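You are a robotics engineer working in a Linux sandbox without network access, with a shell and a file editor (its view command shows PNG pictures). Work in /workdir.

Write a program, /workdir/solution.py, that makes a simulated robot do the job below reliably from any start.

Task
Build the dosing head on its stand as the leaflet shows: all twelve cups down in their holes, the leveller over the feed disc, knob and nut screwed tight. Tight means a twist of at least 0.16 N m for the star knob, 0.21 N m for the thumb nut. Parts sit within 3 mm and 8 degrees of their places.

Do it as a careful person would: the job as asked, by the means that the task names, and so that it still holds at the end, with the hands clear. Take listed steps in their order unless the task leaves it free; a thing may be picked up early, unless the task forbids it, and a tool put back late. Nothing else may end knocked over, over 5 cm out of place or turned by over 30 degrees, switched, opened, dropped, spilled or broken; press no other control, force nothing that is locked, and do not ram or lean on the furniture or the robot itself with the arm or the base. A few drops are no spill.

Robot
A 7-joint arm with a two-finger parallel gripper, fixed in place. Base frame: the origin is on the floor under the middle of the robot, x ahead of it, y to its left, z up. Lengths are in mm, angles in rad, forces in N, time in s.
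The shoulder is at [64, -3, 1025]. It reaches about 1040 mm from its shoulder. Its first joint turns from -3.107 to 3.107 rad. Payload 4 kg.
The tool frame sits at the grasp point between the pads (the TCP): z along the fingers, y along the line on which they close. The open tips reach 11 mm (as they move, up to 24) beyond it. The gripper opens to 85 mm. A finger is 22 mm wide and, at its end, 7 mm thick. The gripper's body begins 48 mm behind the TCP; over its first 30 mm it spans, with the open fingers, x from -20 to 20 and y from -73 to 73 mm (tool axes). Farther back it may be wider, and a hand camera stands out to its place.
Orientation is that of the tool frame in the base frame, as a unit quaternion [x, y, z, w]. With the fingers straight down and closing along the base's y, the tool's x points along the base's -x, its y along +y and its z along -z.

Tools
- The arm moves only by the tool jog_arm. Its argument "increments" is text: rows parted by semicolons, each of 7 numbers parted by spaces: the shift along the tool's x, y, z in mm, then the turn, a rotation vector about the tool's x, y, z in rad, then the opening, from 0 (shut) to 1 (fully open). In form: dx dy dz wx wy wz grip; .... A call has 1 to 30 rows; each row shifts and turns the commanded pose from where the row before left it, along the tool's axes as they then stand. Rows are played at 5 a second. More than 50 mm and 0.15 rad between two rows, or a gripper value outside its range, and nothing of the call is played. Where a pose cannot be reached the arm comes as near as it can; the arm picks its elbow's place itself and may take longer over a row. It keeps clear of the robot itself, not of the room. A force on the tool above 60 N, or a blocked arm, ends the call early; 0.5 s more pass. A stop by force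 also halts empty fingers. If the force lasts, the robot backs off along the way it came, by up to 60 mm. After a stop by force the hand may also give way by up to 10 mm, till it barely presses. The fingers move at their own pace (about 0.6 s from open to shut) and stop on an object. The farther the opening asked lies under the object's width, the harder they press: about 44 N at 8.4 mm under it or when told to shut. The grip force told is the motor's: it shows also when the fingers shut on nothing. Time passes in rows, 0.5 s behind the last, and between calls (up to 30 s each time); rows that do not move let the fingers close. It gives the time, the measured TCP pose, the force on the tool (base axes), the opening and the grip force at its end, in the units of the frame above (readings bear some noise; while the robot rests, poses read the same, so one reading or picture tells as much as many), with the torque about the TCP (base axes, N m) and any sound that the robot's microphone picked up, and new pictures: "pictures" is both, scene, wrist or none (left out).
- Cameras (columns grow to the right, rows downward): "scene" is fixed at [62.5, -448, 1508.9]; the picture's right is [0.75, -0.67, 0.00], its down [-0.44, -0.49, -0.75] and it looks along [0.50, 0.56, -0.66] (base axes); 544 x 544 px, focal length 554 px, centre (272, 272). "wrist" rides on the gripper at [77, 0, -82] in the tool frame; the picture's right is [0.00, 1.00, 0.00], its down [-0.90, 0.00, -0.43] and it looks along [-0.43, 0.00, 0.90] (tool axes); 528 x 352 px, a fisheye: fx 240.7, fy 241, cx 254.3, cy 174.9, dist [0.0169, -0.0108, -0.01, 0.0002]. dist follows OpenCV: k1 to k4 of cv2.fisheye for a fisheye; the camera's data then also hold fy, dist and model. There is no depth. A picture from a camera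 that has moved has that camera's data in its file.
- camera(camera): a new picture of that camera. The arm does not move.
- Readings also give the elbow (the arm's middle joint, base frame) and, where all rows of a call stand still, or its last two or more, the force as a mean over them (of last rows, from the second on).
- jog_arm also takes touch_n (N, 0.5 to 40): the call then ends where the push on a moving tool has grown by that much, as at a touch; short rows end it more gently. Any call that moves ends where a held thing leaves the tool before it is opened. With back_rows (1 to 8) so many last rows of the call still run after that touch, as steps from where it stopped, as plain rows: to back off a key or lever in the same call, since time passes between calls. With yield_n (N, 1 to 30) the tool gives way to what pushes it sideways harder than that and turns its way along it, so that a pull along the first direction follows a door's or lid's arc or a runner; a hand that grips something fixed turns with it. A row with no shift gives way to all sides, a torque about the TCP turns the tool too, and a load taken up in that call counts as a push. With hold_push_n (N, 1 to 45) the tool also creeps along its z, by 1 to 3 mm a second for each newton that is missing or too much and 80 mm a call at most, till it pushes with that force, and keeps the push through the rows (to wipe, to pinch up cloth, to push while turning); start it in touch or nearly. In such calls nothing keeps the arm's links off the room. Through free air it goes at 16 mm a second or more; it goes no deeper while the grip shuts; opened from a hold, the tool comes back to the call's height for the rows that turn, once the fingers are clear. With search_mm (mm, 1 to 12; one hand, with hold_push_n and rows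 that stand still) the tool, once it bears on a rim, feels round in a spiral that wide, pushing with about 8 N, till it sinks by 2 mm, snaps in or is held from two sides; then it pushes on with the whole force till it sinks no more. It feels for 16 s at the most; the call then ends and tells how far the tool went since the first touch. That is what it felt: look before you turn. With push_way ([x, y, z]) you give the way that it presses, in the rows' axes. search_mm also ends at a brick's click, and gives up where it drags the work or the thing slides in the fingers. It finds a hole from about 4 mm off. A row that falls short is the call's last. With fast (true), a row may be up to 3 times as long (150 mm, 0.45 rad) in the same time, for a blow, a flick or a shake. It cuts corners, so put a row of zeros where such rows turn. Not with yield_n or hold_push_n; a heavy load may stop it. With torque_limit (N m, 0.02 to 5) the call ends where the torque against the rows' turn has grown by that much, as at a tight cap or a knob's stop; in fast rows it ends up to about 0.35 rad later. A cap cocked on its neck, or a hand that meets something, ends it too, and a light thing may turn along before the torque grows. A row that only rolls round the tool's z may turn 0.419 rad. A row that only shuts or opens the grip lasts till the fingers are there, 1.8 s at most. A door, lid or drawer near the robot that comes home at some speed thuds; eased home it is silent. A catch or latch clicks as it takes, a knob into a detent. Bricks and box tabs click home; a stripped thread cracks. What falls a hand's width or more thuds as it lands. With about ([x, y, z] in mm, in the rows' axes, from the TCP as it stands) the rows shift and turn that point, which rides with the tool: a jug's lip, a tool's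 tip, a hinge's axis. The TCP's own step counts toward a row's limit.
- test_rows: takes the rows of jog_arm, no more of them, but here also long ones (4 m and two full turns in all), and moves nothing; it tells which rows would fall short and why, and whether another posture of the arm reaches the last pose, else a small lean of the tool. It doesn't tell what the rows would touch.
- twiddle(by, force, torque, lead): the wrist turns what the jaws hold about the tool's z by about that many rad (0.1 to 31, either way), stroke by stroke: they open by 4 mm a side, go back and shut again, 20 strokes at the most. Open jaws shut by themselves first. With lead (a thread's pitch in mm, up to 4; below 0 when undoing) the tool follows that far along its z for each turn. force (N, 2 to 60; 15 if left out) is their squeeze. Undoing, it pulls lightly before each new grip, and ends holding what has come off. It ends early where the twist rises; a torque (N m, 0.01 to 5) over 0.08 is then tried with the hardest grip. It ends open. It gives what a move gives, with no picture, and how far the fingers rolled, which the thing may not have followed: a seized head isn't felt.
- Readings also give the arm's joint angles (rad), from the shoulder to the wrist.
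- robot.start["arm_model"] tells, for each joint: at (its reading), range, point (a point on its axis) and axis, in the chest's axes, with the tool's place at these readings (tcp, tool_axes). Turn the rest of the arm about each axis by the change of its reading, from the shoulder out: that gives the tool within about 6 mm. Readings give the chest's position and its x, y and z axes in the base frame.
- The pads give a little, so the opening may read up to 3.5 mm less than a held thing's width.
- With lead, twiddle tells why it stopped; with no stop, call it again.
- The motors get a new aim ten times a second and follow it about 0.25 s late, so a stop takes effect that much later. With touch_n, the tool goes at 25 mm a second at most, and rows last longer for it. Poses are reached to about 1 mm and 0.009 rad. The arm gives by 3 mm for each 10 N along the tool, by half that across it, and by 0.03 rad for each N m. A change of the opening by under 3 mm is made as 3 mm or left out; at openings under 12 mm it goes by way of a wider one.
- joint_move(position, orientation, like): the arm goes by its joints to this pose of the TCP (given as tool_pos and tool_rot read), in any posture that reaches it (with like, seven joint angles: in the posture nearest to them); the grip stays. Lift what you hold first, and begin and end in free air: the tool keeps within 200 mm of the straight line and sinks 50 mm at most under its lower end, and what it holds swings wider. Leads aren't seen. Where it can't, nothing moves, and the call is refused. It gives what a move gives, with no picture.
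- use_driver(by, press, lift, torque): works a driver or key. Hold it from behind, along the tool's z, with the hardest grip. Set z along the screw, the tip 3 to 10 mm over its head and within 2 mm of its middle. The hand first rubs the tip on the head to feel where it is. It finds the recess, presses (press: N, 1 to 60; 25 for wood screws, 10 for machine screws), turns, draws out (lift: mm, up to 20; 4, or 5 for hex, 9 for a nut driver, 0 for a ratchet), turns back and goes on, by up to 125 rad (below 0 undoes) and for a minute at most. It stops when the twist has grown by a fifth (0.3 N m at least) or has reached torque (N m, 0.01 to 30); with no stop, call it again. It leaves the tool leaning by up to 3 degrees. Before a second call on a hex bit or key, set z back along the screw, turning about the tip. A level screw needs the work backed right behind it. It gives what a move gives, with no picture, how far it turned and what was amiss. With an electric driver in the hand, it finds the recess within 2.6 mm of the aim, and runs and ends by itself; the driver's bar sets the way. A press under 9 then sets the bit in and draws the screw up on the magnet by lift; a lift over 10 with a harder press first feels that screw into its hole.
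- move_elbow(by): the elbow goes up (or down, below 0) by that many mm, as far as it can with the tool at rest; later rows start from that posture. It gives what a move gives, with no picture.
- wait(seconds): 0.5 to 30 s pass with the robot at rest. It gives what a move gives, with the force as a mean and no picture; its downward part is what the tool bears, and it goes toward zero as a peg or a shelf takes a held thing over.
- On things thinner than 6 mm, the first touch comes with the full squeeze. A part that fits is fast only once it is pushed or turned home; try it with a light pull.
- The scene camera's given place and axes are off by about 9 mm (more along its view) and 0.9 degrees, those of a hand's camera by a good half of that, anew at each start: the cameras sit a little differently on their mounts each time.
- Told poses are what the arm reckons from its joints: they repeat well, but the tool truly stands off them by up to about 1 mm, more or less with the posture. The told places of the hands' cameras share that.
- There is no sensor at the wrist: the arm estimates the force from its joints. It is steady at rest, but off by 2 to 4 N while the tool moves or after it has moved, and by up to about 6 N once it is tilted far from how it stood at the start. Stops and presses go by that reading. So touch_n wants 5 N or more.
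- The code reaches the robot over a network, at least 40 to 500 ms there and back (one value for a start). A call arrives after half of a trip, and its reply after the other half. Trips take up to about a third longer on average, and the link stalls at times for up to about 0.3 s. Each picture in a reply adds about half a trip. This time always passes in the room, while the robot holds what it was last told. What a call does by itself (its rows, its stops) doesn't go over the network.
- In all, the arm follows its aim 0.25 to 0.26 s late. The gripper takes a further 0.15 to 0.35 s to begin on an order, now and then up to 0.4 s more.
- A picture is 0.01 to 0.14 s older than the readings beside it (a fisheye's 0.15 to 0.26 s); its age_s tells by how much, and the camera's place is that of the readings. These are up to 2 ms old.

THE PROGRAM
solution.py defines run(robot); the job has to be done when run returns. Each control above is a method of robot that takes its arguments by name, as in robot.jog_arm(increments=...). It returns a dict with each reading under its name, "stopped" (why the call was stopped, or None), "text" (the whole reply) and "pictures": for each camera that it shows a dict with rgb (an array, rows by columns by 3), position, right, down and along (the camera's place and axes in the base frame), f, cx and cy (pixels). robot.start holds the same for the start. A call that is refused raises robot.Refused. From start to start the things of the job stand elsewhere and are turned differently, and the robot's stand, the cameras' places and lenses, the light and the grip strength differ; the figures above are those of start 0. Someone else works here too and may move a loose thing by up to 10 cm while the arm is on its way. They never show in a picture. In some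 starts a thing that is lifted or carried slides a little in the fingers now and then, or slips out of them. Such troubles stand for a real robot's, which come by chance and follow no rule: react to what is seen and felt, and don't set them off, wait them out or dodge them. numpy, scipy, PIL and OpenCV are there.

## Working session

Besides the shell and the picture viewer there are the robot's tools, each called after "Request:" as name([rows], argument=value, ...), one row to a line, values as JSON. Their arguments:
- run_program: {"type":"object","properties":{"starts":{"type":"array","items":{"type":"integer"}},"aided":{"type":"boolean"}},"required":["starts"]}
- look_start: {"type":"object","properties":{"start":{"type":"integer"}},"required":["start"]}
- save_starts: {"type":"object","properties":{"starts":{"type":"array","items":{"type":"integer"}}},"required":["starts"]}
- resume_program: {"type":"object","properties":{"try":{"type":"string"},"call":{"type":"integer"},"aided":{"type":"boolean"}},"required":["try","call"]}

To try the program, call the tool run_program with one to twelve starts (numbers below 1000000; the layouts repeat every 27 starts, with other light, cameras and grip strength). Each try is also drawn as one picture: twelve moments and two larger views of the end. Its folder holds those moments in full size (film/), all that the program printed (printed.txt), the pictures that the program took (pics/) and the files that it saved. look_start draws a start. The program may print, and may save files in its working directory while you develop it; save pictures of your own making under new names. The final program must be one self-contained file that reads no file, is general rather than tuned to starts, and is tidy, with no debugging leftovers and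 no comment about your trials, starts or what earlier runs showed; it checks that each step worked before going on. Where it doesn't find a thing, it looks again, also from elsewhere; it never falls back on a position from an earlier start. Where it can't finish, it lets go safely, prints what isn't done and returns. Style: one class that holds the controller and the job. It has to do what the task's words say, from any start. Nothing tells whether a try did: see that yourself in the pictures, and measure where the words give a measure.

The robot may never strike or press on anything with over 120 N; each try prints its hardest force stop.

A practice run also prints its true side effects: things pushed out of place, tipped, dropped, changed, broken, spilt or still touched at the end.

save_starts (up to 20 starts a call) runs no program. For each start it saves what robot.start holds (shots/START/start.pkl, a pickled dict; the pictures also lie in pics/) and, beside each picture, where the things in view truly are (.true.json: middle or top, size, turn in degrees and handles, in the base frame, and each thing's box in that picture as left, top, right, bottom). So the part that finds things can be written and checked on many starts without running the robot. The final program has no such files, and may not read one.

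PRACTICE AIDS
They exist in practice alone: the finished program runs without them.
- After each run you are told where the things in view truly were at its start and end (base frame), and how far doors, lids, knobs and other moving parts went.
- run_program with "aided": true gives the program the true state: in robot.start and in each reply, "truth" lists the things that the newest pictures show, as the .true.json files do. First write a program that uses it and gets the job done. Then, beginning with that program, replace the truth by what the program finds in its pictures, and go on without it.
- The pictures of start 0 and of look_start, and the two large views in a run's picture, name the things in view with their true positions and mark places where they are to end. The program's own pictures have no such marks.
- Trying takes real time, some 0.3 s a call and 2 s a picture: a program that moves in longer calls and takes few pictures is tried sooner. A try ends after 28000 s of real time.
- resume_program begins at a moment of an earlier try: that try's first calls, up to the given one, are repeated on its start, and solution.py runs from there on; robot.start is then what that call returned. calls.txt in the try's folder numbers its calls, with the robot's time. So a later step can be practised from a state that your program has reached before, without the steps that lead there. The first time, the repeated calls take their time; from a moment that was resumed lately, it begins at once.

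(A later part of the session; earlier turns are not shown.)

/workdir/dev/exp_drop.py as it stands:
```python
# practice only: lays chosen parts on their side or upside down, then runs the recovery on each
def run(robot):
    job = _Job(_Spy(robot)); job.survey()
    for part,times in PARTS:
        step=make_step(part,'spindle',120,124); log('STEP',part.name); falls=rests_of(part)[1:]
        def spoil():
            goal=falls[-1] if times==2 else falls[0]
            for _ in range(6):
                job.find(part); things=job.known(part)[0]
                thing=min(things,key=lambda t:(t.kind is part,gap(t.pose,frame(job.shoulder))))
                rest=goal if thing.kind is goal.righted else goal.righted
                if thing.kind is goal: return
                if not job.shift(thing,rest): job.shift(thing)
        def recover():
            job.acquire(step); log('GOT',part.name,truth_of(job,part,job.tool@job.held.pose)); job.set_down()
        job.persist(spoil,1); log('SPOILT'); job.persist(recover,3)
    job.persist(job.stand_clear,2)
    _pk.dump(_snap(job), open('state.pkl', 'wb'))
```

Request:
run_program(starts=[62,64,65], aided=true)

```text
start 62: the program ran to its end; ended at 8824 s after 3686 calls; force stops 0; side effects: none; picture: runs/038_start62/film.png
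truly, at the start (base frame, mm): thrust bush middle [368.0, 196.0, 748.0], turned 160.0 degrees; cup disc middle [447.0, 434.0, 753.0], turned -90.0 degrees; wide cup middle [393.0, 705.0, 754.0], turned 179.0 degrees; wide cup middle [453.0, 613.0, 754.0], turned 16.0 degrees; wide cup middle [350.0, 580.0, 754.0], turned -31.0 degrees; wide cup middle [521.0, 702.0, 754.0], turned -18.0 degrees; wide cup middle [345.0, 286.0, 754.0], turned 64.0 degrees; wide cup middle [442.0, 552.0, 754.0], turned -179.0 degrees; dose spacer middle [318.0, 137.0, 746.0], turned -28.0 degrees; feed disc middle [598.0, 6.0, 752.0], turned 91.0 degrees; narrow cup middle [320.0, -80.0, 763.0], turned 143.0 degrees; narrow cup middle [335.0, 10.0, 763.0], turned 126.0 degrees; narrow cup middle [431.0, -138.0, 763.0], turned 62.0 degrees; narrow cup middle [637.0, -134.0, 763.0], turned -77.0 degrees; narrow cup middle [344.0, -148.0, 763.0], turned -175.0 degrees; narrow cup middle [563.0, -189.0, 763.0], turned -150.0 degrees
truly, at the end (base frame, mm): cup disc middle [565.0, 260.0, 787.0], turned 150.0 degrees; wide cup middle [513.0, 259.0, 773.0], turned 53.0 degrees; wide cup middle [539.0, 215.0, 773.0], turned 29.0 degrees; wide cup middle [539.0, 304.0, 773.0], turned 45.0 degrees; wide cup middle [592.0, 215.0, 773.0], turned 65.0 degrees; feed disc middle [565.0, 260.0, 824.0], turned 90.0 degrees; narrow cup middle [539.0, 305.0, 799.0], turned -115.0 degrees; narrow cup middle [592.0, 215.0, 799.0], turned 84.0 degrees; narrow cup middle [591.0, 305.0, 799.0], turned 111.0 degrees; narrow cup middle [539.0, 215.0, 799.0], turned -48.0 degrees; narrow cup middle [513.0, 260.0, 799.0], turned -110.0 degrees; narrow cup middle [617.0, 260.0, 799.0], turned -68.0 degrees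; post sleeve middle [392.0, 360.0, 750.0], turned -45.0 degrees; leaf leveller middle [413.0, -48.0, 750.0], turned 147.0 degrees; star knob middle [565.0, 260.0, 848.0], turned 61.0 degrees; thumb nut middle [413.0, 124.0, 748.0], turned -131.0 degrees
Setback: the thrust bush slipped out of the fingers.
Setback: the wide cup slipped out of the fingers.
Setback: the wide cup slipped out of the fingers.
Setback: the wide cup slipped out of the fingers.
Setback: the wide cup slipped out of the fingers.
Setback: the narrow cup slipped out of the fingers.
Setback: the narrow cup slipped out of the fingers.
Setback: the narrow cup slipped out of the fingers.
Setback: the post sleeve slipped out of the fingers.
Setback: the post sleeve could not be taken.
Setback: the post sleeve could not be taken.
Setback: the post sleeve could not be taken.
Setback: the post sleeve could not be taken.
Setback: the post sleeve could not be taken.
Setback: the post sleeve could not be taken.
Not fitted: post sleeve, leveller, thumb nut.

start 64: the program ran to its end; ended at 2369 s after 1127 calls; force stops 0; side effects: none; picture: runs/038_start64/film.png
truly, at the start (base frame, mm): thrust bush middle [700.0, 393.0, 748.0], turned -118.0 degrees; cup disc middle [684.0, 565.0, 753.0], turned 167.0 degrees; wide cup middle [545.0, 479.0, 754.0], turned 81.0 degrees; wide cup middle [447.0, 474.0, 754.0], turned 175.0 degrees; wide cup middle [433.0, 553.0, 754.0], turned 112.0 degrees; wide cup middle [437.0, 660.0, 754.0], turned -173.0 degrees; wide cup middle [542.0, 660.0, 754.0], turned 4.0 degrees; wide cup middle [547.0, 376.0, 754.0], turned -35.0 degrees; dose spacer middle [475.0, 419.0, 746.0], turned -11.0 degrees; feed disc middle [683.0, 12.0, 752.0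], turned -83.0 degrees; narrow cup middle [462.0, 241.0, 763.0], turned -140.0 degrees; narrow cup middle [524.0, 88.0, 763.0], turned 166.0 degrees; narrow cup middle [614.0, -132.0, 763.0], turned 100.0 degrees; narrow cup middle [540.0, -63.0, 763.0], turned 72.0 degrees; narrow cup middle [523.0, -217.0, 763.0], turned -126.0 degrees; narrow cup middle [571.0, 202.0, 763.0], turned -27.0 degrees
truly, at the end (base frame, mm): cup disc middle [665.0, 260.0, 787.0], turned 89.0 degrees; wide cup middle [613.0, 261.0, 773.0], turned 128.0 degrees; wide cup middle [638.0, 215.0, 773.0], turned 83.0 degrees; feed disc middle [665.0, 260.0, 824.0], turned -92.0 degrees; narrow cup middle [717.0, 258.0, 799.0], turned -107.0 degrees; narrow cup middle [690.0, 214.0, 799.0], turned -170.0 degrees; narrow cup middle [613.0, 262.0, 799.0], turned 40.0 degrees; narrow cup middle [642.0, 306.0, 799.0], turned 86.0 degrees; narrow cup middle [637.0, 216.0, 799.0], turned -39.0 degrees; narrow cup middle [692.0, 304.0, 799.0], turned -29.0 degrees; post sleeve middle [665.0, 163.0, 811.0], turned 74.0 degrees; leaf leveller middle [753.0, -156.0, 750.0], turned -20.0 degrees; star knob middle [665.0, 260.0, 848.0], turned 3.0 degrees; thumb nut middle [661.0, -198.0, 748.0], turned 32.0 degrees
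Setback: the thrust bush slipped out of the fingers.
Setback: the wide cup slipped out of the fingers.
Setback: the wide cup slipped out of the fingers.
Setback: the wide cup slipped out of the fingers.
Setback: the narrow cup slipped out of the fingers.
Setback: the narrow cup slipped out of the fingers.
Setback: the post sleeve slipped out of the fingers.
The dosing head is built.

start 65: the program ran to its end; ended at 2738 s after 1251 calls; force stops 0; side effects: none; picture: runs/038_start65/film.png
truly, at the start (base frame, mm): thrust bush middle [532.0, 381.0, 748.0], turned -57.0 degrees; cup disc middle [700.0, 482.0, 753.0], turned -123.0 degrees; wide cup middle [474.0, 371.0, 754.0], turned -10.0 degrees; wide cup middle [592.0, 634.0, 754.0], turned 135.0 degrees; wide cup middle [490.0, 475.0, 754.0], turned 63.0 degrees; wide cup middle [564.0, 309.0, 754.0], turned 92.0 degrees; wide cup middle [486.0, 544.0, 754.0], turned -165.0 degrees; wide cup middle [714.0, 279.0, 754.0], turned 178.0 degrees; dose spacer middle [436.0, 19.0, 746.0], turned -34.0 degrees; feed disc middle [635.0, -70.0, 752.0], turned -4.0 degrees; narrow cup middle [494.0, 245.0, 763.0], turned 20.0 degrees; narrow cup middle [472.0, -237.0, 763.0], turned -110.0 degrees; narrow cup middle [475.0, -48.0, 763.0], turned -80.0 degrees; narrow cup middle [479.0, -169.0, 763.0], turned 157.0 degrees; narrow cup middle [552.0, 181.0, 763.0], turned -13.0 degrees; narrow cup middle [625.0, -363.0, 763.0], turned -127.0 degrees
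truly, at the end (base frame, mm): cup disc middle [665.0, 160.0, 787.0], turned -90.0 degrees; wide cup middle [639.0, 114.0, 773.0], turned -60.0 degrees; wide cup middle [691.0, 204.0, 773.0], turned 79.0 degrees; wide cup middle [640.0, 204.0, 773.0], turned 177.0 degrees; wide cup middle [614.0, 159.0, 773.0], turned -150.0 degrees; feed disc middle [665.0, 160.0, 824.0], turned 30.0 degrees; narrow cup middle [691.0, 115.0, 799.0], turned -37.0 degrees; narrow cup middle [640.0, 205.0, 799.0], turned -95.0 degrees; narrow cup middle [717.0, 159.0, 799.0], turned -56.0 degrees; narrow cup middle [692.0, 204.0, 799.0], turned -170.0 degrees; narrow cup middle [614.0, 160.0, 799.0], turned -139.0 degrees; narrow cup middle [639.0, 115.0, 799.0], turned 134.0 degrees; post sleeve middle [666.0, 63.0, 811.0], turned 38.0 degrees; leaf leveller middle [833.0, -194.0, 750.0], turned -87.0 degrees; star knob middle [665.0, 160.0, 848.0], turned 61.0 degrees; thumb nut middle [539.0, 84.0, 748.0], turned 155.0 degrees
Setback: the thrust bush slipped out of the fingers.
Setback: the wide cup slipped out of the fingers.
Setback: the wide cup slipped out of the fingers.
Setback: the wide cup slipped out of the fingers.
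Setback: the wide cup slipped out of the fingers.
Setback: the narrow cup slipped out of the fingers.
Setback: the narrow cup slipped out of the fingers.
Setback: the narrow cup slipped out of the fingers.
Setback: the post sleeve slipped out of the fingers.
The dosing head is built.
```

```bash
cd /workdir && ls && ls runs | tail -8 && wc -l src/*.py && cat dev/build.sh && cat dev/mk.sh
```

```text
__pycache__
dev
pics
runs
shots
solution.py
src
start0
v
037_start223
037_start224
037_start225
037_start226
037_start227
038_start62
038_start64
038_start65
   68 src/a_head.py
  319 src/b_shapes.py
   84 src/c_hand.py
  403 src/d_vision.py
  945 src/e_job.py
 1819 total
#!/bin/bash
cd /workdir
if [ "$1" = final ]; then cat src/*.py | grep -v '#DEV' > solution.py; else cat src/*.py dev/hook.py > solution.py; fi
python3 -m py_compile solution.py && wc -l solution.py
mk () 
{ 
    ( cat src/*.py dev/hook.py;
    echo "$1";
    cat dev/exp_drop.py ) > solution.py;
    python3 -m py_compile solution.py
}
mko () 
{ 
    ( cat src/*.py dev/hook.py;
    echo "$1";
    cat dev/exp_over.py ) > solution.py;
    python3 -m py_compile solution.py
}
mks () 
{ 
    ( cat src/*.py dev/hook.py;
    echo "$1";
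    cat dev/exp_slip.py ) > solution.py;
    python3 -m py_compile solution.py
}
mkr () { ( cat src/*.py dev/hook.py; echo "$1"; cat dev/exp_real.py ) > solution.py; python3 -m py_compile solution.py; }
```

```bash
cd /workdir && ls runs/038_start62 | head -20; grep -n "STEP" runs/038_start62/log.txt | tail -8; wc -l runs/038_start62/log.txt
```

```text
calls.txt
film
film.png
log.txt
pics
printed.txt
replies.pkl
snaps.pkl
solution.py
state.pkl
377:STEP narrow cup 1408.4
448:STEP narrow cup 1745.6
520:STEP narrow cup 2073.5
552:STEP narrow cup 2164.8
569:STEP narrow cup 2202.5
586:STEP narrow cup 2238.2
603:STEP star knob 2275.1
623:STEP post sleeve 2505.2
1994 runs/038_start62/log.txt
```

```bash
cd /workdir && cat src/a_head.py src/b_shapes.py src/c_hand.py
```

```text
"""Builds the dosing head on its stand, in the order of the leaflet.

Lengths are in mm and angles in rad. A pose is a 4 x 4 matrix in the base frame; a part's own frame
lies in the middle of its underside, z along its axis. The hand's attitude is given by a heading (the
side on which its camera stands) and a lean (how far the fingers point towards that side).
"""
import itertools
from types import SimpleNamespace

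import cv2
import numpy as np
from scipy.optimize import least_squares
from scipy.spatial.transform import Rotation

TURN = 2 * np.pi
SIXTHS = np.arange(6) * TURN / 6
UP = np.array([0.0, 0.0, 1.0])
FULL_OPENING = 85.0
BENCH = 740.0           # height of the bench's top
HOLE_PITCH = 52.0       # from a disc's middle to its holes
POST_OFFSET = 97.0      # from the spindle to the side post


# ---------------------------------------------------------------- geometry

def wrap(angle, period=TURN):
    return (angle + period / 2) % period - period / 2


def unit(angle):
    return np.stack([np.cos(angle), np.sin(angle), np.zeros_like(angle, float)], -1)


def frame(position=(0, 0, 0), turn=(0, 0, 0)):
    pose = np.eye(4)
    pose[:3, :3] = Rotation.from_rotvec(np.array(turn, float)).as_matrix()
    pose[:3, 3] = position
    return pose


def upright(position, yaw=0.0):
    return frame(position, UP * yaw)


def shifted(pose, shift):
    return frame(shift) @ pose


def apply(pose, points):
    return points @ pose[:3, :3].T + pose[:3, 3]


def yaw_of(pose):
    return np.arctan2(pose[1, 0], pose[0, 0])


def gap(a, b):
    """Level distance between two poses."""
    return np.hypot(*(a[:2, 3] - b[:2, 3]))


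def altered(record, **changes):
    return SimpleNamespace(**{**vars(record), **changes})


def grid(*axes):
    return np.array(list(itertools.product(*axes)), float)


# ---------------------------------------------------------------- the things of the job

def loop(points):
    """A closed curve as rows of point and tangent."""
    tangents = np.roll(points, -1, 0) - np.roll(points, 1, 0)
    return np.hstack([points, tangents / np.linalg.norm(tangents, axis=1, keepdims=True)])


def circle(radius, z, centre=(0, 0, 0)):
    count = int(np.clip(2.2 * radius, 10, 72))
    return loop(radius * unit(np.arange(count) * TURN / count) + centre + UP * z)


def drum(x, y, radius, foot, top):
    """The points of an upright cylinder's two rims."""
    return np.vstack([circle(radius, z, (x, y, 0))[:, :3] for z in (foot, top)])


def line(a, b, step=4.0):
    a, b = np.array(a, float), np.array(b, float)
    length = np.linalg.norm(b - a)
    count = max(2, int(length / step))
    points = a + (b - a) * (np.arange(count)[:, None] + 0.5) / count
    return np.hstack([points, np.tile((b - a) / length, (count, 1))])


def polygon(corners, z, step):
    corners = [(x, y, z) for x, y in corners]
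    return np.vstack([line(a, b, step) for a, b in zip(corners, corners[1:] + corners[:1])])


def holes(radius, z):
    return np.vstack([circle(radius, z, HOLE_PITCH * unit(a)) for a in SIXTHS + TURN / 12])


def star(radius, z):
    angles = np.arange(60) * TURN / 60
    return loop(radius * (1 + 0.145 * np.cos(6 * angles))[:, None] * unit(angles) + UP * z)


def make_kind(name, colour, face, patch, walls, edges, period=0.0, bulk=None, grips=(), faint=()):
    """One sort of thing.

    colour: log(red / green), log(blue / green), their spread, and the range of its brightness
        relative to the picture's
    face: height of the top face by which it is sought; patch: points of that face
    walls: its round bodies as (x, radius, foot, top)
    edges: its other edges; period: the turn after which it looks the same (0: it is round)
    bulk: the room that it takes, as (x, inner radius, outer radius, top)
    grips: the ways to hold it; faint: further edges, too unsteady to measure by
    """
    rims = [circle(r, z, (x, 0, 0)) for x, r, foot, top in walls for z in (foot, top)[top - foot < 4:]]
    bulk = [(x, 0, r, top) for x, r, _, top in walls] if bulk is None else bulk
    kind = SimpleNamespace(name=name, colour=colour, face=face, patch=np.vstack(patch)[:, :3], walls=walls,
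                           edges=np.vstack(rims + edges), period=period, bulk=bulk, grips=grips, body=np.eye(4),
                           height=max(b[3] for b in bulk), radius=max(abs(b[0]) + b[2] for b in bulk))
    kind.part, kind.solids, kind.faint, kind.slant, kind.cues, kind.looks = kind, [], faint, 0.0, [], [kind]
    return kind


def make_grip(width, tips, floor=0.0, x=0.0, headings=None, askew=False, rough=None):
    """The fingers close to width at x, their tips at the height tips and clear of the height floor.

    askew: they come in wide open and out of line, and the part turns into line as they close
    rough: they come in at this opening and take the part however it turns, at that width or more
    """
    return SimpleNamespace(width=width, tips=tips, floor=floor, x=x, headings=headings, askew=askew, rough=rough,
                           opening=min(rough or width + (FULL_OPENING if askew else 14), FULL_OPENING),
                           release=min(rough or width + 8, FULL_OPENING))


def ring_kind(name, colour, bore, walls, *tips):
    _, radius, _, height = walls[0]
    return make_kind(name, colour, height, [circle((radius + bore) / 2, height)], walls,
                     [circle(bore, 0), circle(bore, height)], grips=[make_grip(2 * radius, z) for z in tips])


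ACROSS, ENDWISE = (0, np.pi), (np.pi / 2, -np.pi / 2)       # headings that close along a part's y or x
ASKEW = tuple(grid(ACROSS, np.arange(-7, 8) * 0.15).sum(1))
PLATE = [(115, 80), (-85, 80), (-85, -80), (115, -80)]
SCREWS = [(x - 10 * np.sign(x), y - 10 * np.sign(y), 0) for x, y in PLATE]
OVER_PLATE, OVER_SCREWS = 12, 15                            # heights at which the fingertips clear these
BASE_DISC = make_kind('base disc', (-0.025, 0.02, 0.25, 0.3, 0.8), 18, [circle(r, 18) for r in (35, 50, 68)],
                      [(0, 76, 10, 18)], [])
STAND = make_kind(
    'stand', BASE_DISC.colour, 18, [BASE_DISC.patch], BASE_DISC.walls,
    [polygon(PLATE, 10, 9.0)] + [circle(4.5, 13, screw) for screw in SCREWS],
    bulk=[(0, 0, 76, 18), (0, 0, 9.6, 96), (0, 0, 4, 114), (POST_OFFSET, 0, 9, 58), (POST_OFFSET, 0, 7, 106),
          (POST_OFFSET, 0, 4, 122)], faint=[polygon(PLATE, 0, 6.0)])
BUSH = ring_kind('thrust bush', (0.3, -0.55, 0.25, 0.3, 3.0), 10.1, [(0, 16, 0, 16)], 4)
BUSH.looks.append(altered(      # where glare washes out its top face, its bore still shows the colour
    BUSH, colour=(0.35, -0.55, 0.25, 0.2, 0.55), patch=circle(7.1, BUSH.face)[:, :3]))
SPACER = ring_kind('dose spacer', (0.9, -0.05, 0.4, 0.3, 3.0), 10.1, [(0, 16, 0, 12)], 3)
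SLEEVE = ring_kind('post sleeve', (0.07, -0.6, 0.35, 0.6, 3.0), 7.4, [(0, 11, 0, 26)], OVER_PLATE, OVER_SCREWS)
NUT = ring_kind('thumb nut', (0.16, -0.9, 0.3, 0.3, 3.0), 3.9, [(0, 14, 5.5, 16), (0, 8.5, 0, 5.5)], 5, OVER_PLATE)
WIDE_CUP = ring_kind('wide cup', (-0.06, -0.02, 0.16, 0.4, 3.0), 13.7, [(0, 19, 26.5, 27.5), (0, 16, 0, 26.5)], 17, 23)
NARROW_CUP = ring_kind('narrow cup', (0.0, -0.02, 0.13, 1.15, 3.0), 10.6, [(0, 16, 45, 47), (0, 12.3, 0, 45)], 35, 42)
CUP_DISC = make_kind(
    'cup disc', (-0.42, 0.36, 0.28, 0.3, 3.0), 8, [circle(27, 8), circle(71, 8)], [(0, 75, 0, 8), (0, 15.6, 8, 26)],
    [holes(16.6, 8)], TURN / 6, grips=[make_grip(32, 12, floor=8)], faint=[holes(16.6, 0)])
FEED_DISC = make_kind(
    'feed disc', (-0.03, 0.0, 0.14, 0.85, 3.0), 6, [circle(27, 6), circle(68, 6)], [(0, 15.6, 6, 24)],
    [holes(12.9, 6), circle(75, 16)], TURN / 6, bulk=[(0, 0, 75, 6), (0, 71, 75, 16), (0, 0, 16, 24)],
    grips=[make_grip(32, 10, floor=6)], faint=[holes(12.9, 0), circle(71, 6), circle(71, 16), circle(75, 0)])
KNOB = make_kind(
    'star knob', (-0.02, 0.0, 0.16, 0.05, 0.82), 22, [circle(8, 22), circle(14, 22)], [(0, 11, 0, 10)],
    [star(17.7, 22), star(18.6, 10.5), circle(3.8, 0)] + [circle(3.8, 22)] * 3, TURN / 6, bulk=[(0, 0, 22, 22)],
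    grips=[make_grip(39, tips, headings=tuple(SIXTHS)) for tips in (8, OVER_PLATE, OVER_SCREWS)])
KNOB.walls.append((0, 16, 11, 22))
LEVELLER = make_kind(
    'leveller', (-0.7, -0.46, 0.28, 0.3, 3.0), 20, [line((-62, 0, 20), (-8, 0, 20))], [],
    [circle(11, 20)[circle(11, 20)[:, 0] > -6], polygon([(5.2, 5.2), (-5.2, 5.2), (-5.2, -5.2), (5.2, -5.2)], 20, 2.0),
     line((-10, 7.8, 20), (-66, 7.8, 20)), line((-10, -7.8, 20), (-66, -7.8, 20)), line((-66, -7, 20), (-66, 7, 20))],
    TURN, bulk=[(0, 0, 11, 20)] + [(x, 0, 8, 20) for x in range(-58, -10, 6)],
    grips=[make_grip(18.5, 8, x=-24, headings=ACROSS), make_grip(77, 8, x=-27.5, headings=ENDWISE),
           *(make_grip(18.5, 8, x=x, headings=ASKEW, askew=True) for x in (-27.5, -40)),
           make_grip(18.5, OVER_PLATE, x=-24, headings=ACROSS), make_grip(77, OVER_SCREWS, x=-27.5, headings=ENDWISE)])
LEAFLET_WIDTH, LEAFLET_DEPTH, LEAFLET_HEIGHT = 430.0, 165.0, 260.0
LEAFLET_FOOT = make_kind(
    'leaflet', (0.0, -0.04, 0.12, 1.1, 3.0), 0, [line((x, -205, 0), (x, 205, 0)) for x in (4, 8, 14)], [],
    [line((0, -210, 0), (0, 210, 0))], TURN, bulk=[(0, 0, 210, 0)])
COUNTS = [(CUP_DISC, 1), (FEED_DISC, 1), (LEVELLER, 1), (SPACER, 1), (KNOB, 1), (SLEEVE, 1), (BUSH, 1), (NUT, 1),
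          (NARROW_CUP, 6), (WIDE_CUP, 6)]


def is_disc(kind):
    return kind.part is CUP_DISC or kind.part is FEED_DISC


def is_cup(kind):
    return kind.part is WIDE_CUP or kind.part is NARROW_CUP


def body_points(kind):
    return apply(kind.body, np.vstack([drum(x, 0, outer, 0, top) for x, _, outer, top in kind.part.bulk]))


def middle_of(kind):
    """The middle of a thing's footprint, in its own frame."""
    points = body_points(kind)
    return (points.min(0) + points.max(0)) * (0.5, 0.5, 0)


def extent_of(kind):
    """How far a thing's footprint reaches from its middle."""
    return np.linalg.norm((body_points(kind) - middle_of(kind))[:, :2], axis=1).max()


def rough_grips(kind):
    """The last resorts for moving a thing that is small enough: round its middle, from any side."""
    heights = [z for z in kind.height / 2 + np.array([-4, 0, 4]) if z > 2 and extent_of(kind) < 50]
    return [make_grip(16, tips, x=middle_of(kind)[0], rough=2 * extent_of(kind) + 6) for tips in heights]


def hidden(points, eye, walls):
    """Which points a thing's own round bodies hide from the eye (all in the thing's frame)."""
    ray = eye - points
    rise = np.where(abs(ray[:, 2]) < 1e-6, 1e-6, ray[:, 2])
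    blocked = np.zeros(len(points), bool)
    for x, radius, foot, top in walls:
        near, far = np.sort([(foot + 0.2 - points[:, 2]) / rise, (top - 0.2 - points[:, 2]) / rise], axis=0)
        start = points[:, :2] - (x, 0)
        closest = -(start * ray[:, :2]).sum(1) / ((ray[:, :2] ** 2).sum(1) + 1e-9)
        closest = np.clip(closest, np.maximum(near, 0), np.maximum(far, 0))
        blocked |= (far > 0) & (np.linalg.norm(start + closest[:, None] * ray[:, :2], axis=1) < radius - 0.02)
    return blocked


def silhouette(solids, eye):
    """The contour of convex solids as the eye sees them, laid in a plane through their middle."""
    ray = np.vstack(solids).mean(0) - eye
    depth = np.linalg.norm(ray)
    camera = frame(eye, (0, np.arccos(ray[2] / depth), 0))
    camera[:3, :3] = upright(eye, np.arctan2(ray[1], ray[0]))[:3, :3] @ camera[:3, :3]
    mask, scale = np.zeros((480, 480), np.uint8), min(4.0, 350 / np.ptp(np.vstack(solids), axis=0).max())
    for solid in solids:
        local = apply(np.linalg.inv(camera), solid)
        pixels = 240.5 + scale * depth * local[:, :2] / local[:, 2:]
        cv2.fillConvexPoly(mask, cv2.convexHull(pixels.astype(np.int32)), 1)
    contour = max(cv2.findContours(mask, cv2.RETR_EXTERNAL, cv2.CHAIN_APPROX_NONE)[0], key=len)[::6, 0]
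    return loop(apply(camera, np.column_stack([(contour - 240) / scale, np.full(len(contour), depth)])))


def outline(kind, pose, eye):
    """The edges of a thing that show from the eye, in the thing's frame."""
    if kind.solids:
        return silhouette(kind.solids, apply(np.linalg.inv(pose), eye))
    eye = apply(np.linalg.inv(pose @ kind.body), eye)
    edges = [kind.edges]
    for x, radius, foot, top in kind.walls:
        distance = np.hypot(eye[0] - x, eye[1])
        if distance > 1.5 * radius and top - foot > 10:
            for side in (-1, 1):
                at = (x, 0, 0) + radius * unit(np.arctan2(eye[1], eye[0] - x) + side * np.arccos(radius / distance))
                edges.append(line(at + UP * foot, at + UP * top, 3.0))
    edges = np.vstack(edges)
    edges = edges[~hidden(edges[:, :3], eye, kind.walls)]
    return np.hstack([apply(kind.body, edges[:, :3]), edges[:, 3:] @ kind.body[:3, :3].T])


def solids_of(part):
    """A part as a few convex solids, each given by its points."""
    rounds = [(x, 0, radius, foot, top) for x, radius, foot, top in part.walls]
    if part is KNOB:
        rounds += [(x, y, 5.8, 11, 21.5) for x, y, _ in 15.5 * unit(SIXTHS)]
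    if is_cup(part):
        rounds.append((0, 0, part.radius, part.height - 3.5, part.height))
    if part is FEED_DISC:
        rounds.append((0, 0, part.radius, 0, 16))
    solids = [drum(*one) for one in rounds]
    if part is LEVELLER:
        solids = [body_points(part)[:48], grid((-66, 0), (-7.8, 7.8), (14, 20)), grid((-66, -35), (-2, 2), (0, 14))]
    return solids


def fallen_kind(righted, tilt, grips, roll=0.0):
    """A part as it rests after a fall, turned by tilt. A quarter turn back makes it the kind righted.

    On its side it is known by its silhouette, upside down by its edges.
    """
    part = righted.part
    body = frame(turn=tilt) @ upright(-UP * part.height / 2, roll)
    inverted = body[2, 2] < -0.9
    heights = apply(body, np.vstack(solids_of(part)))[:, 2]
    body, height = shifted(body, -UP * heights.min()), np.ptp(heights)
    bulk = [(x, 0, outer if inverted else np.hypot(outer, part.height / 2), height) for x, _, outer, _ in part.bulk]
    solids, edges = [apply(body, solid) for solid in solids_of(part)], part.edges.copy()
    if inverted and is_cup(part):       # it tapers at its foot
        edges[edges[:, 2] == 0, :2] *= 0.945
    return altered(
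        part, name=f'{"upturned" if inverted else "toppled"} {part.name}', righted=righted, body=body, grips=grips,
        pivot=np.arctan2(tilt[1], tilt[0]), period=part.period if inverted else TURN, solids=[] if inverted else solids,
        edges=edges, patch=apply(body, part.patch), face=height / 2, height=height, bulk=bulk,
        radius=max(abs(b[0]) + b[2] for b in bulk))


def falls_of(part, width, slope=0.0, upturned=(), roll=0.0):
    """The ways in which a round part may come to rest: on its side and, given grips for that, upside down."""
    low, high, near_top = width / 2 - 8, width / 2 - 2, max(part.height / 2 - 3.5, 6)
    grips = [make_grip(width, tips, x=x, headings=ACROSS) for tips, x in ((low, near_top), (high, near_top), (high, 0))]
    grips += [make_grip(part.height, tips, headings=ENDWISE) for tips in (low, max(OVER_SCREWS, high))]
    toppled = fallen_kind(part, (0, np.pi / 2 - slope, 0), grips, roll)
    if part is WIDE_CUP:        # its bright sides mirror the bench, but highlights run along it
        streaks = np.vstack([line(at + 3 * UP, at + 21 * UP) for at in -16 * unit(np.arange(-0.8, 0.9, 0.1))])
        toppled.cues = [(1.0, toppled), (0.4, altered(toppled, edges=streaks, walls=[], solids=[]))]
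    return [toppled] + ([fallen_kind(toppled, (0, np.pi, 0), upturned, roll)] if upturned else [])


def slanting_kind(righted, width, tilt):
    """A round part at a slant, as it may rest in a hole, on a rim or on another part."""
    part, kind = righted.part, fallen_kind(righted, (0, tilt, 0), [])
    x, _, z = apply(kind.body, UP * (part.height / 2 + np.sign(np.cos(tilt)) * max(part.height / 2 - 8, 0)))
    kind.grips = [make_grip(width, z - below, x=x, headings=ACROSS) for below in ((1, -2) if is_disc(part) else (9, 3))]
    kind.name, kind.slant, kind.period = f'slanting {part.name}', min(tilt, np.pi - tilt), TURN
    kind.edges = kind.edges[abs((kind.edges[:, :2] * kind.edges[:, 3:5]).sum(1)) < 0.01]    # those round its axis
    kind.cues = [(0.55, altered(kind, solids=[apply(kind.body, solid) for solid in solids_of(part)])), (0.55, kind)]
    kind.solids = []
    return kind


LENGTHWISE = [make_grip(77, tips, x=-27.5, headings=ENDWISE) for tips in (4, OVER_PLATE)]
FALLS = (falls_of(BUSH, 32) + falls_of(SPACER, 32) + falls_of(SLEEVE, 22)
         + falls_of(WIDE_CUP, 35, 0.135, [make_grip(31, 13)]) + falls_of(NARROW_CUP, 28, 0.085, [make_grip(24.6, 28)])
         + falls_of(NUT, 29.2, 0, [make_grip(29.2, 2), make_grip(17, OVER_PLATE)])
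         + falls_of(KNOB, 42, 0, [make_grip(42, 2, headings=tuple(SIXTHS)), make_grip(22, OVER_SCREWS)], TURN / 12)
         + [fallen_kind(LEVELLER, (side * np.pi / 2, 0, 0), LENGTHWISE) for side in (-1, 1)])
FALLS.append(fallen_kind(FALLS[-1], (np.pi, 0, 0), LENGTHWISE))
SLANTS = [slanting_kind(kind.righted, kind.grips[0].width, tilt) for kind in FALLS if kind.part is not LEVELLER
          for tilt in ((0.3, 0.6, 0.9, 1.2) if kind.solids else (np.pi - 0.33,))]
SLANTS += [slanting_kind(disc, 32, tilt) for disc in (CUP_DISC, FEED_DISC) for tilt in (0.07, 0.15, 0.24, 0.34, 0.45)]


def rests_of(part):
    """The kinds as which a part may be found after a fall."""
    return [part] + [kind for kind in FALLS + SLANTS if kind.part is part]


def make_step(kind, place, foot, entry, drop=0.0, inside=0.0, plumb=False):
    """Where a part goes: on the spindle, on the post, or into the holes of a disc.

    foot, entry: height of its underside over the bench when it is home, and when it first meets the work
    drop: how far above home the hand may plan to let it go, to slide down by itself
    inside: how far above home it counts as put in; plumb: it needs an upright hand
    """
    return SimpleNamespace(kind=kind, place=place, foot=foot, entry=entry, drop=drop, inside=inside, plumb=plumb)


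STEPS = ([make_step(BUSH, 'spindle', 18, 114, drop=12, inside=20), make_step(CUP_DISC, 'spindle', 34, 114, drop=3)]
         + [make_step(WIDE_CUP, CUP_DISC, 19, 42, drop=13, inside=16)] * 6
         + [make_step(SPACER, 'spindle', 60, 114, drop=8, inside=12), make_step(FEED_DISC, 'spindle', 72, 114)]
         + [make_step(NARROW_CUP, FEED_DISC, 36, 78, drop=18, inside=26)] * 6
         + [make_step(KNOB, 'spindle', 96, 114, inside=12.5, plumb=True),
            make_step(SLEEVE, 'post', 58, 122, inside=8),
            make_step(LEVELLER, 'post', 84, 122, plumb=True),
            make_step(NUT, 'post', 104, 122, inside=12.5, plumb=True)])


def make_thing(kind, pose, score=1.0):
    return SimpleNamespace(kind=kind, pose=pose, score=score)


def centre_of(thing):
    return apply(thing.pose, middle_of(thing.kind) + UP * thing.kind.height / 2)


def on_bench(thing):
    return thing.pose[2, 3] < BENCH + 1


def top_of(kind):
    """The kind as it shows once it is fitted: its top face alone."""
    return altered(kind, edges=kind.edges[kind.edges[:, 2] >= kind.face])


def columns_of(thing):
    """The room that a thing takes, as upright columns (x, y, inner radius, outer radius, top)."""
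    return [(*apply(thing.pose, np.array([x, 0, 0.0]))[:2], inner, outer, thing.pose[2, 3] + top)
            for x, inner, outer, top in thing.kind.bulk]

# ---------------------------------------------------------------- hand and arm

UPPER_ARM, FOREARM, HAND_LENGTH = 420.8, 314.4, 309.5


def fingertip(opening):
    """How far the fingertips reach beyond the TCP."""
    return 24 - 57 + np.sqrt(57 ** 2 - (opening / 2 - 6) ** 2)


def hand_blocks(opening):
    """The hand in the tool frame, each block as two rectangles (x from, x to, y from, y to, z)."""
    y, z = opening / 2, fingertip(opening)
    finger = [((-11, 11, y, y + 7.5, z), (-11, 11, y, y + 7.5, z - 38)),
              ((-11, 11, y + 7, y + 12, z - 6), (-11, 11, y + 7, y + 15, z - 30)),
              ((-14, 14, y + 7, y + 16, z - 30), (-14, 14, y + 7, y + 29, z - 41)),
              ((-14, 14, y + 14, y + 29, z - 41), (-14, 14, 54, 73, -74)),
              ((-20, 20, y, y + 14, z - 37), (-20, 20, 6, 24, -81))]
    mirrored = [tuple((a, b, -d, -c, e) for a, b, c, d, e in block) for block in finger]
    return finger + mirrored + [((-20, 20, -22, 22, -48), (-24, 24, -44, 44, -82)),
                                ((-38, 38, -44, 44, -84), (-40, 40, -40, 40, -135)),
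                                ((-52, -28, -18, 18, -84), (-52, -28, -18, 18, -120)),
                                ((62, 102, -24, 24, -76), (66, 102, -24, 24, -115)),
                                ((-46, 86, -48, 48, -135), (-46, 86, -48, 48, -165)),
                                ((-46, 46, -46, 46, -165), (-46, 46, -46, 46, -340))]


def block_surface(block, step):
    low, high = np.array(block, float)
    size = np.maximum(low[[1, 3]] - low[[0, 2]], high[[1, 3]] - high[[0, 2]]).tolist() + [abs(high - low)[2:].max()]
    share = grid(*[np.linspace(0, 1, int(np.ceil(s / step)) + 1) for s in size])
    share = share[((share == 0) | (share == 1)).any(1)]
    x0, x1, y0, y1, z = (low + share[:, 2:] * (high - low)).T
    return np.stack([x0 + share[:, 0] * (x1 - x0), y0 + share[:, 1] * (y1 - y0), z], 1)


def hand_cloud(opening):
    return np.vstack([block_surface(b, 5.5 if b[0][4] > -60 else 13.0) for b in hand_blocks(opening)])


def attitude(heading, lean):
    return upright((0, 0, 0), heading) @ frame(turn=(0, -lean, 0)) @ np.diag([1.0, -1.0, -1.0, 1.0])


def heading_of(tools):
    return np.arctan2(tools[..., 0, 1], -tools[..., 1, 1])


def tilt_of(tool):
    """The turn about a level axis that takes the fingers from straight down to where they point."""
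    axis = np.cross(tool[:3, 2], UP)
    return axis * lean_of(tool) / (np.linalg.norm(axis) + 1e-9)


def lean_of(tool):
    return np.arccos(np.clip(-tool[2, 2], -1, 1))


def wrist_of(tools):
    return tools[..., :3, 3] - HAND_LENGTH * tools[..., :3, 2]


def grasp(grip, heading, lean):
    """The tool's pose in the frame of the part that it holds. A leaning hand grips near its pads' low corner."""
    aside = np.clip(10 * np.sin(lean), -6, 6)
    tips = max(grip.tips, grip.floor + 2 + (11 - abs(aside)) * abs(np.sin(lean)))
    return frame((grip.x, 0, tips)) @ attitude(heading, lean) @ frame((aside, 0, -fingertip(grip.width)))


def strain(shoulder, tools):
    """How awkward tool poses are for the arm with its elbow up: 0 when easy, 100 or more when unfit."""
    wrist, fingers = wrist_of(tools) - shoulder, tools[..., :3, 2]
    reach, bearing = np.linalg.norm(wrist, axis=-1), np.arctan2(wrist[..., 1], wrist[..., 0])
    slope = np.arcsin(wrist[..., 2] / reach) - np.arccos(
        np.clip((FOREARM ** 2 + reach ** 2 - UPPER_ARM ** 2) / (2 * FOREARM * reach), -1, 1))
    outward, aside = (fingers * unit(bearing)).sum(-1), (fingers * unit(bearing + np.pi / 2)).sum(-1)
    straight = outward * np.cos(slope) + fingers[..., 2] * np.sin(slope)
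    bend = outward * np.sin(slope) - fingers[..., 2] * np.cos(slope) + 0.5 * abs(aside)
    roll = abs(wrap(heading_of(tools) - bearing))
    unfit = (reach > 727) | (reach < 258) | (straight < -0.35) | (bend < 0.12) | (roll > 2.6)
    return (100.0 * unfit + (np.maximum(0, 0.5 - bend) / 0.15) ** 2 + (np.maximum(0, reach - 690) / 22) ** 2
            + 0.2 * roll ** 2)
```

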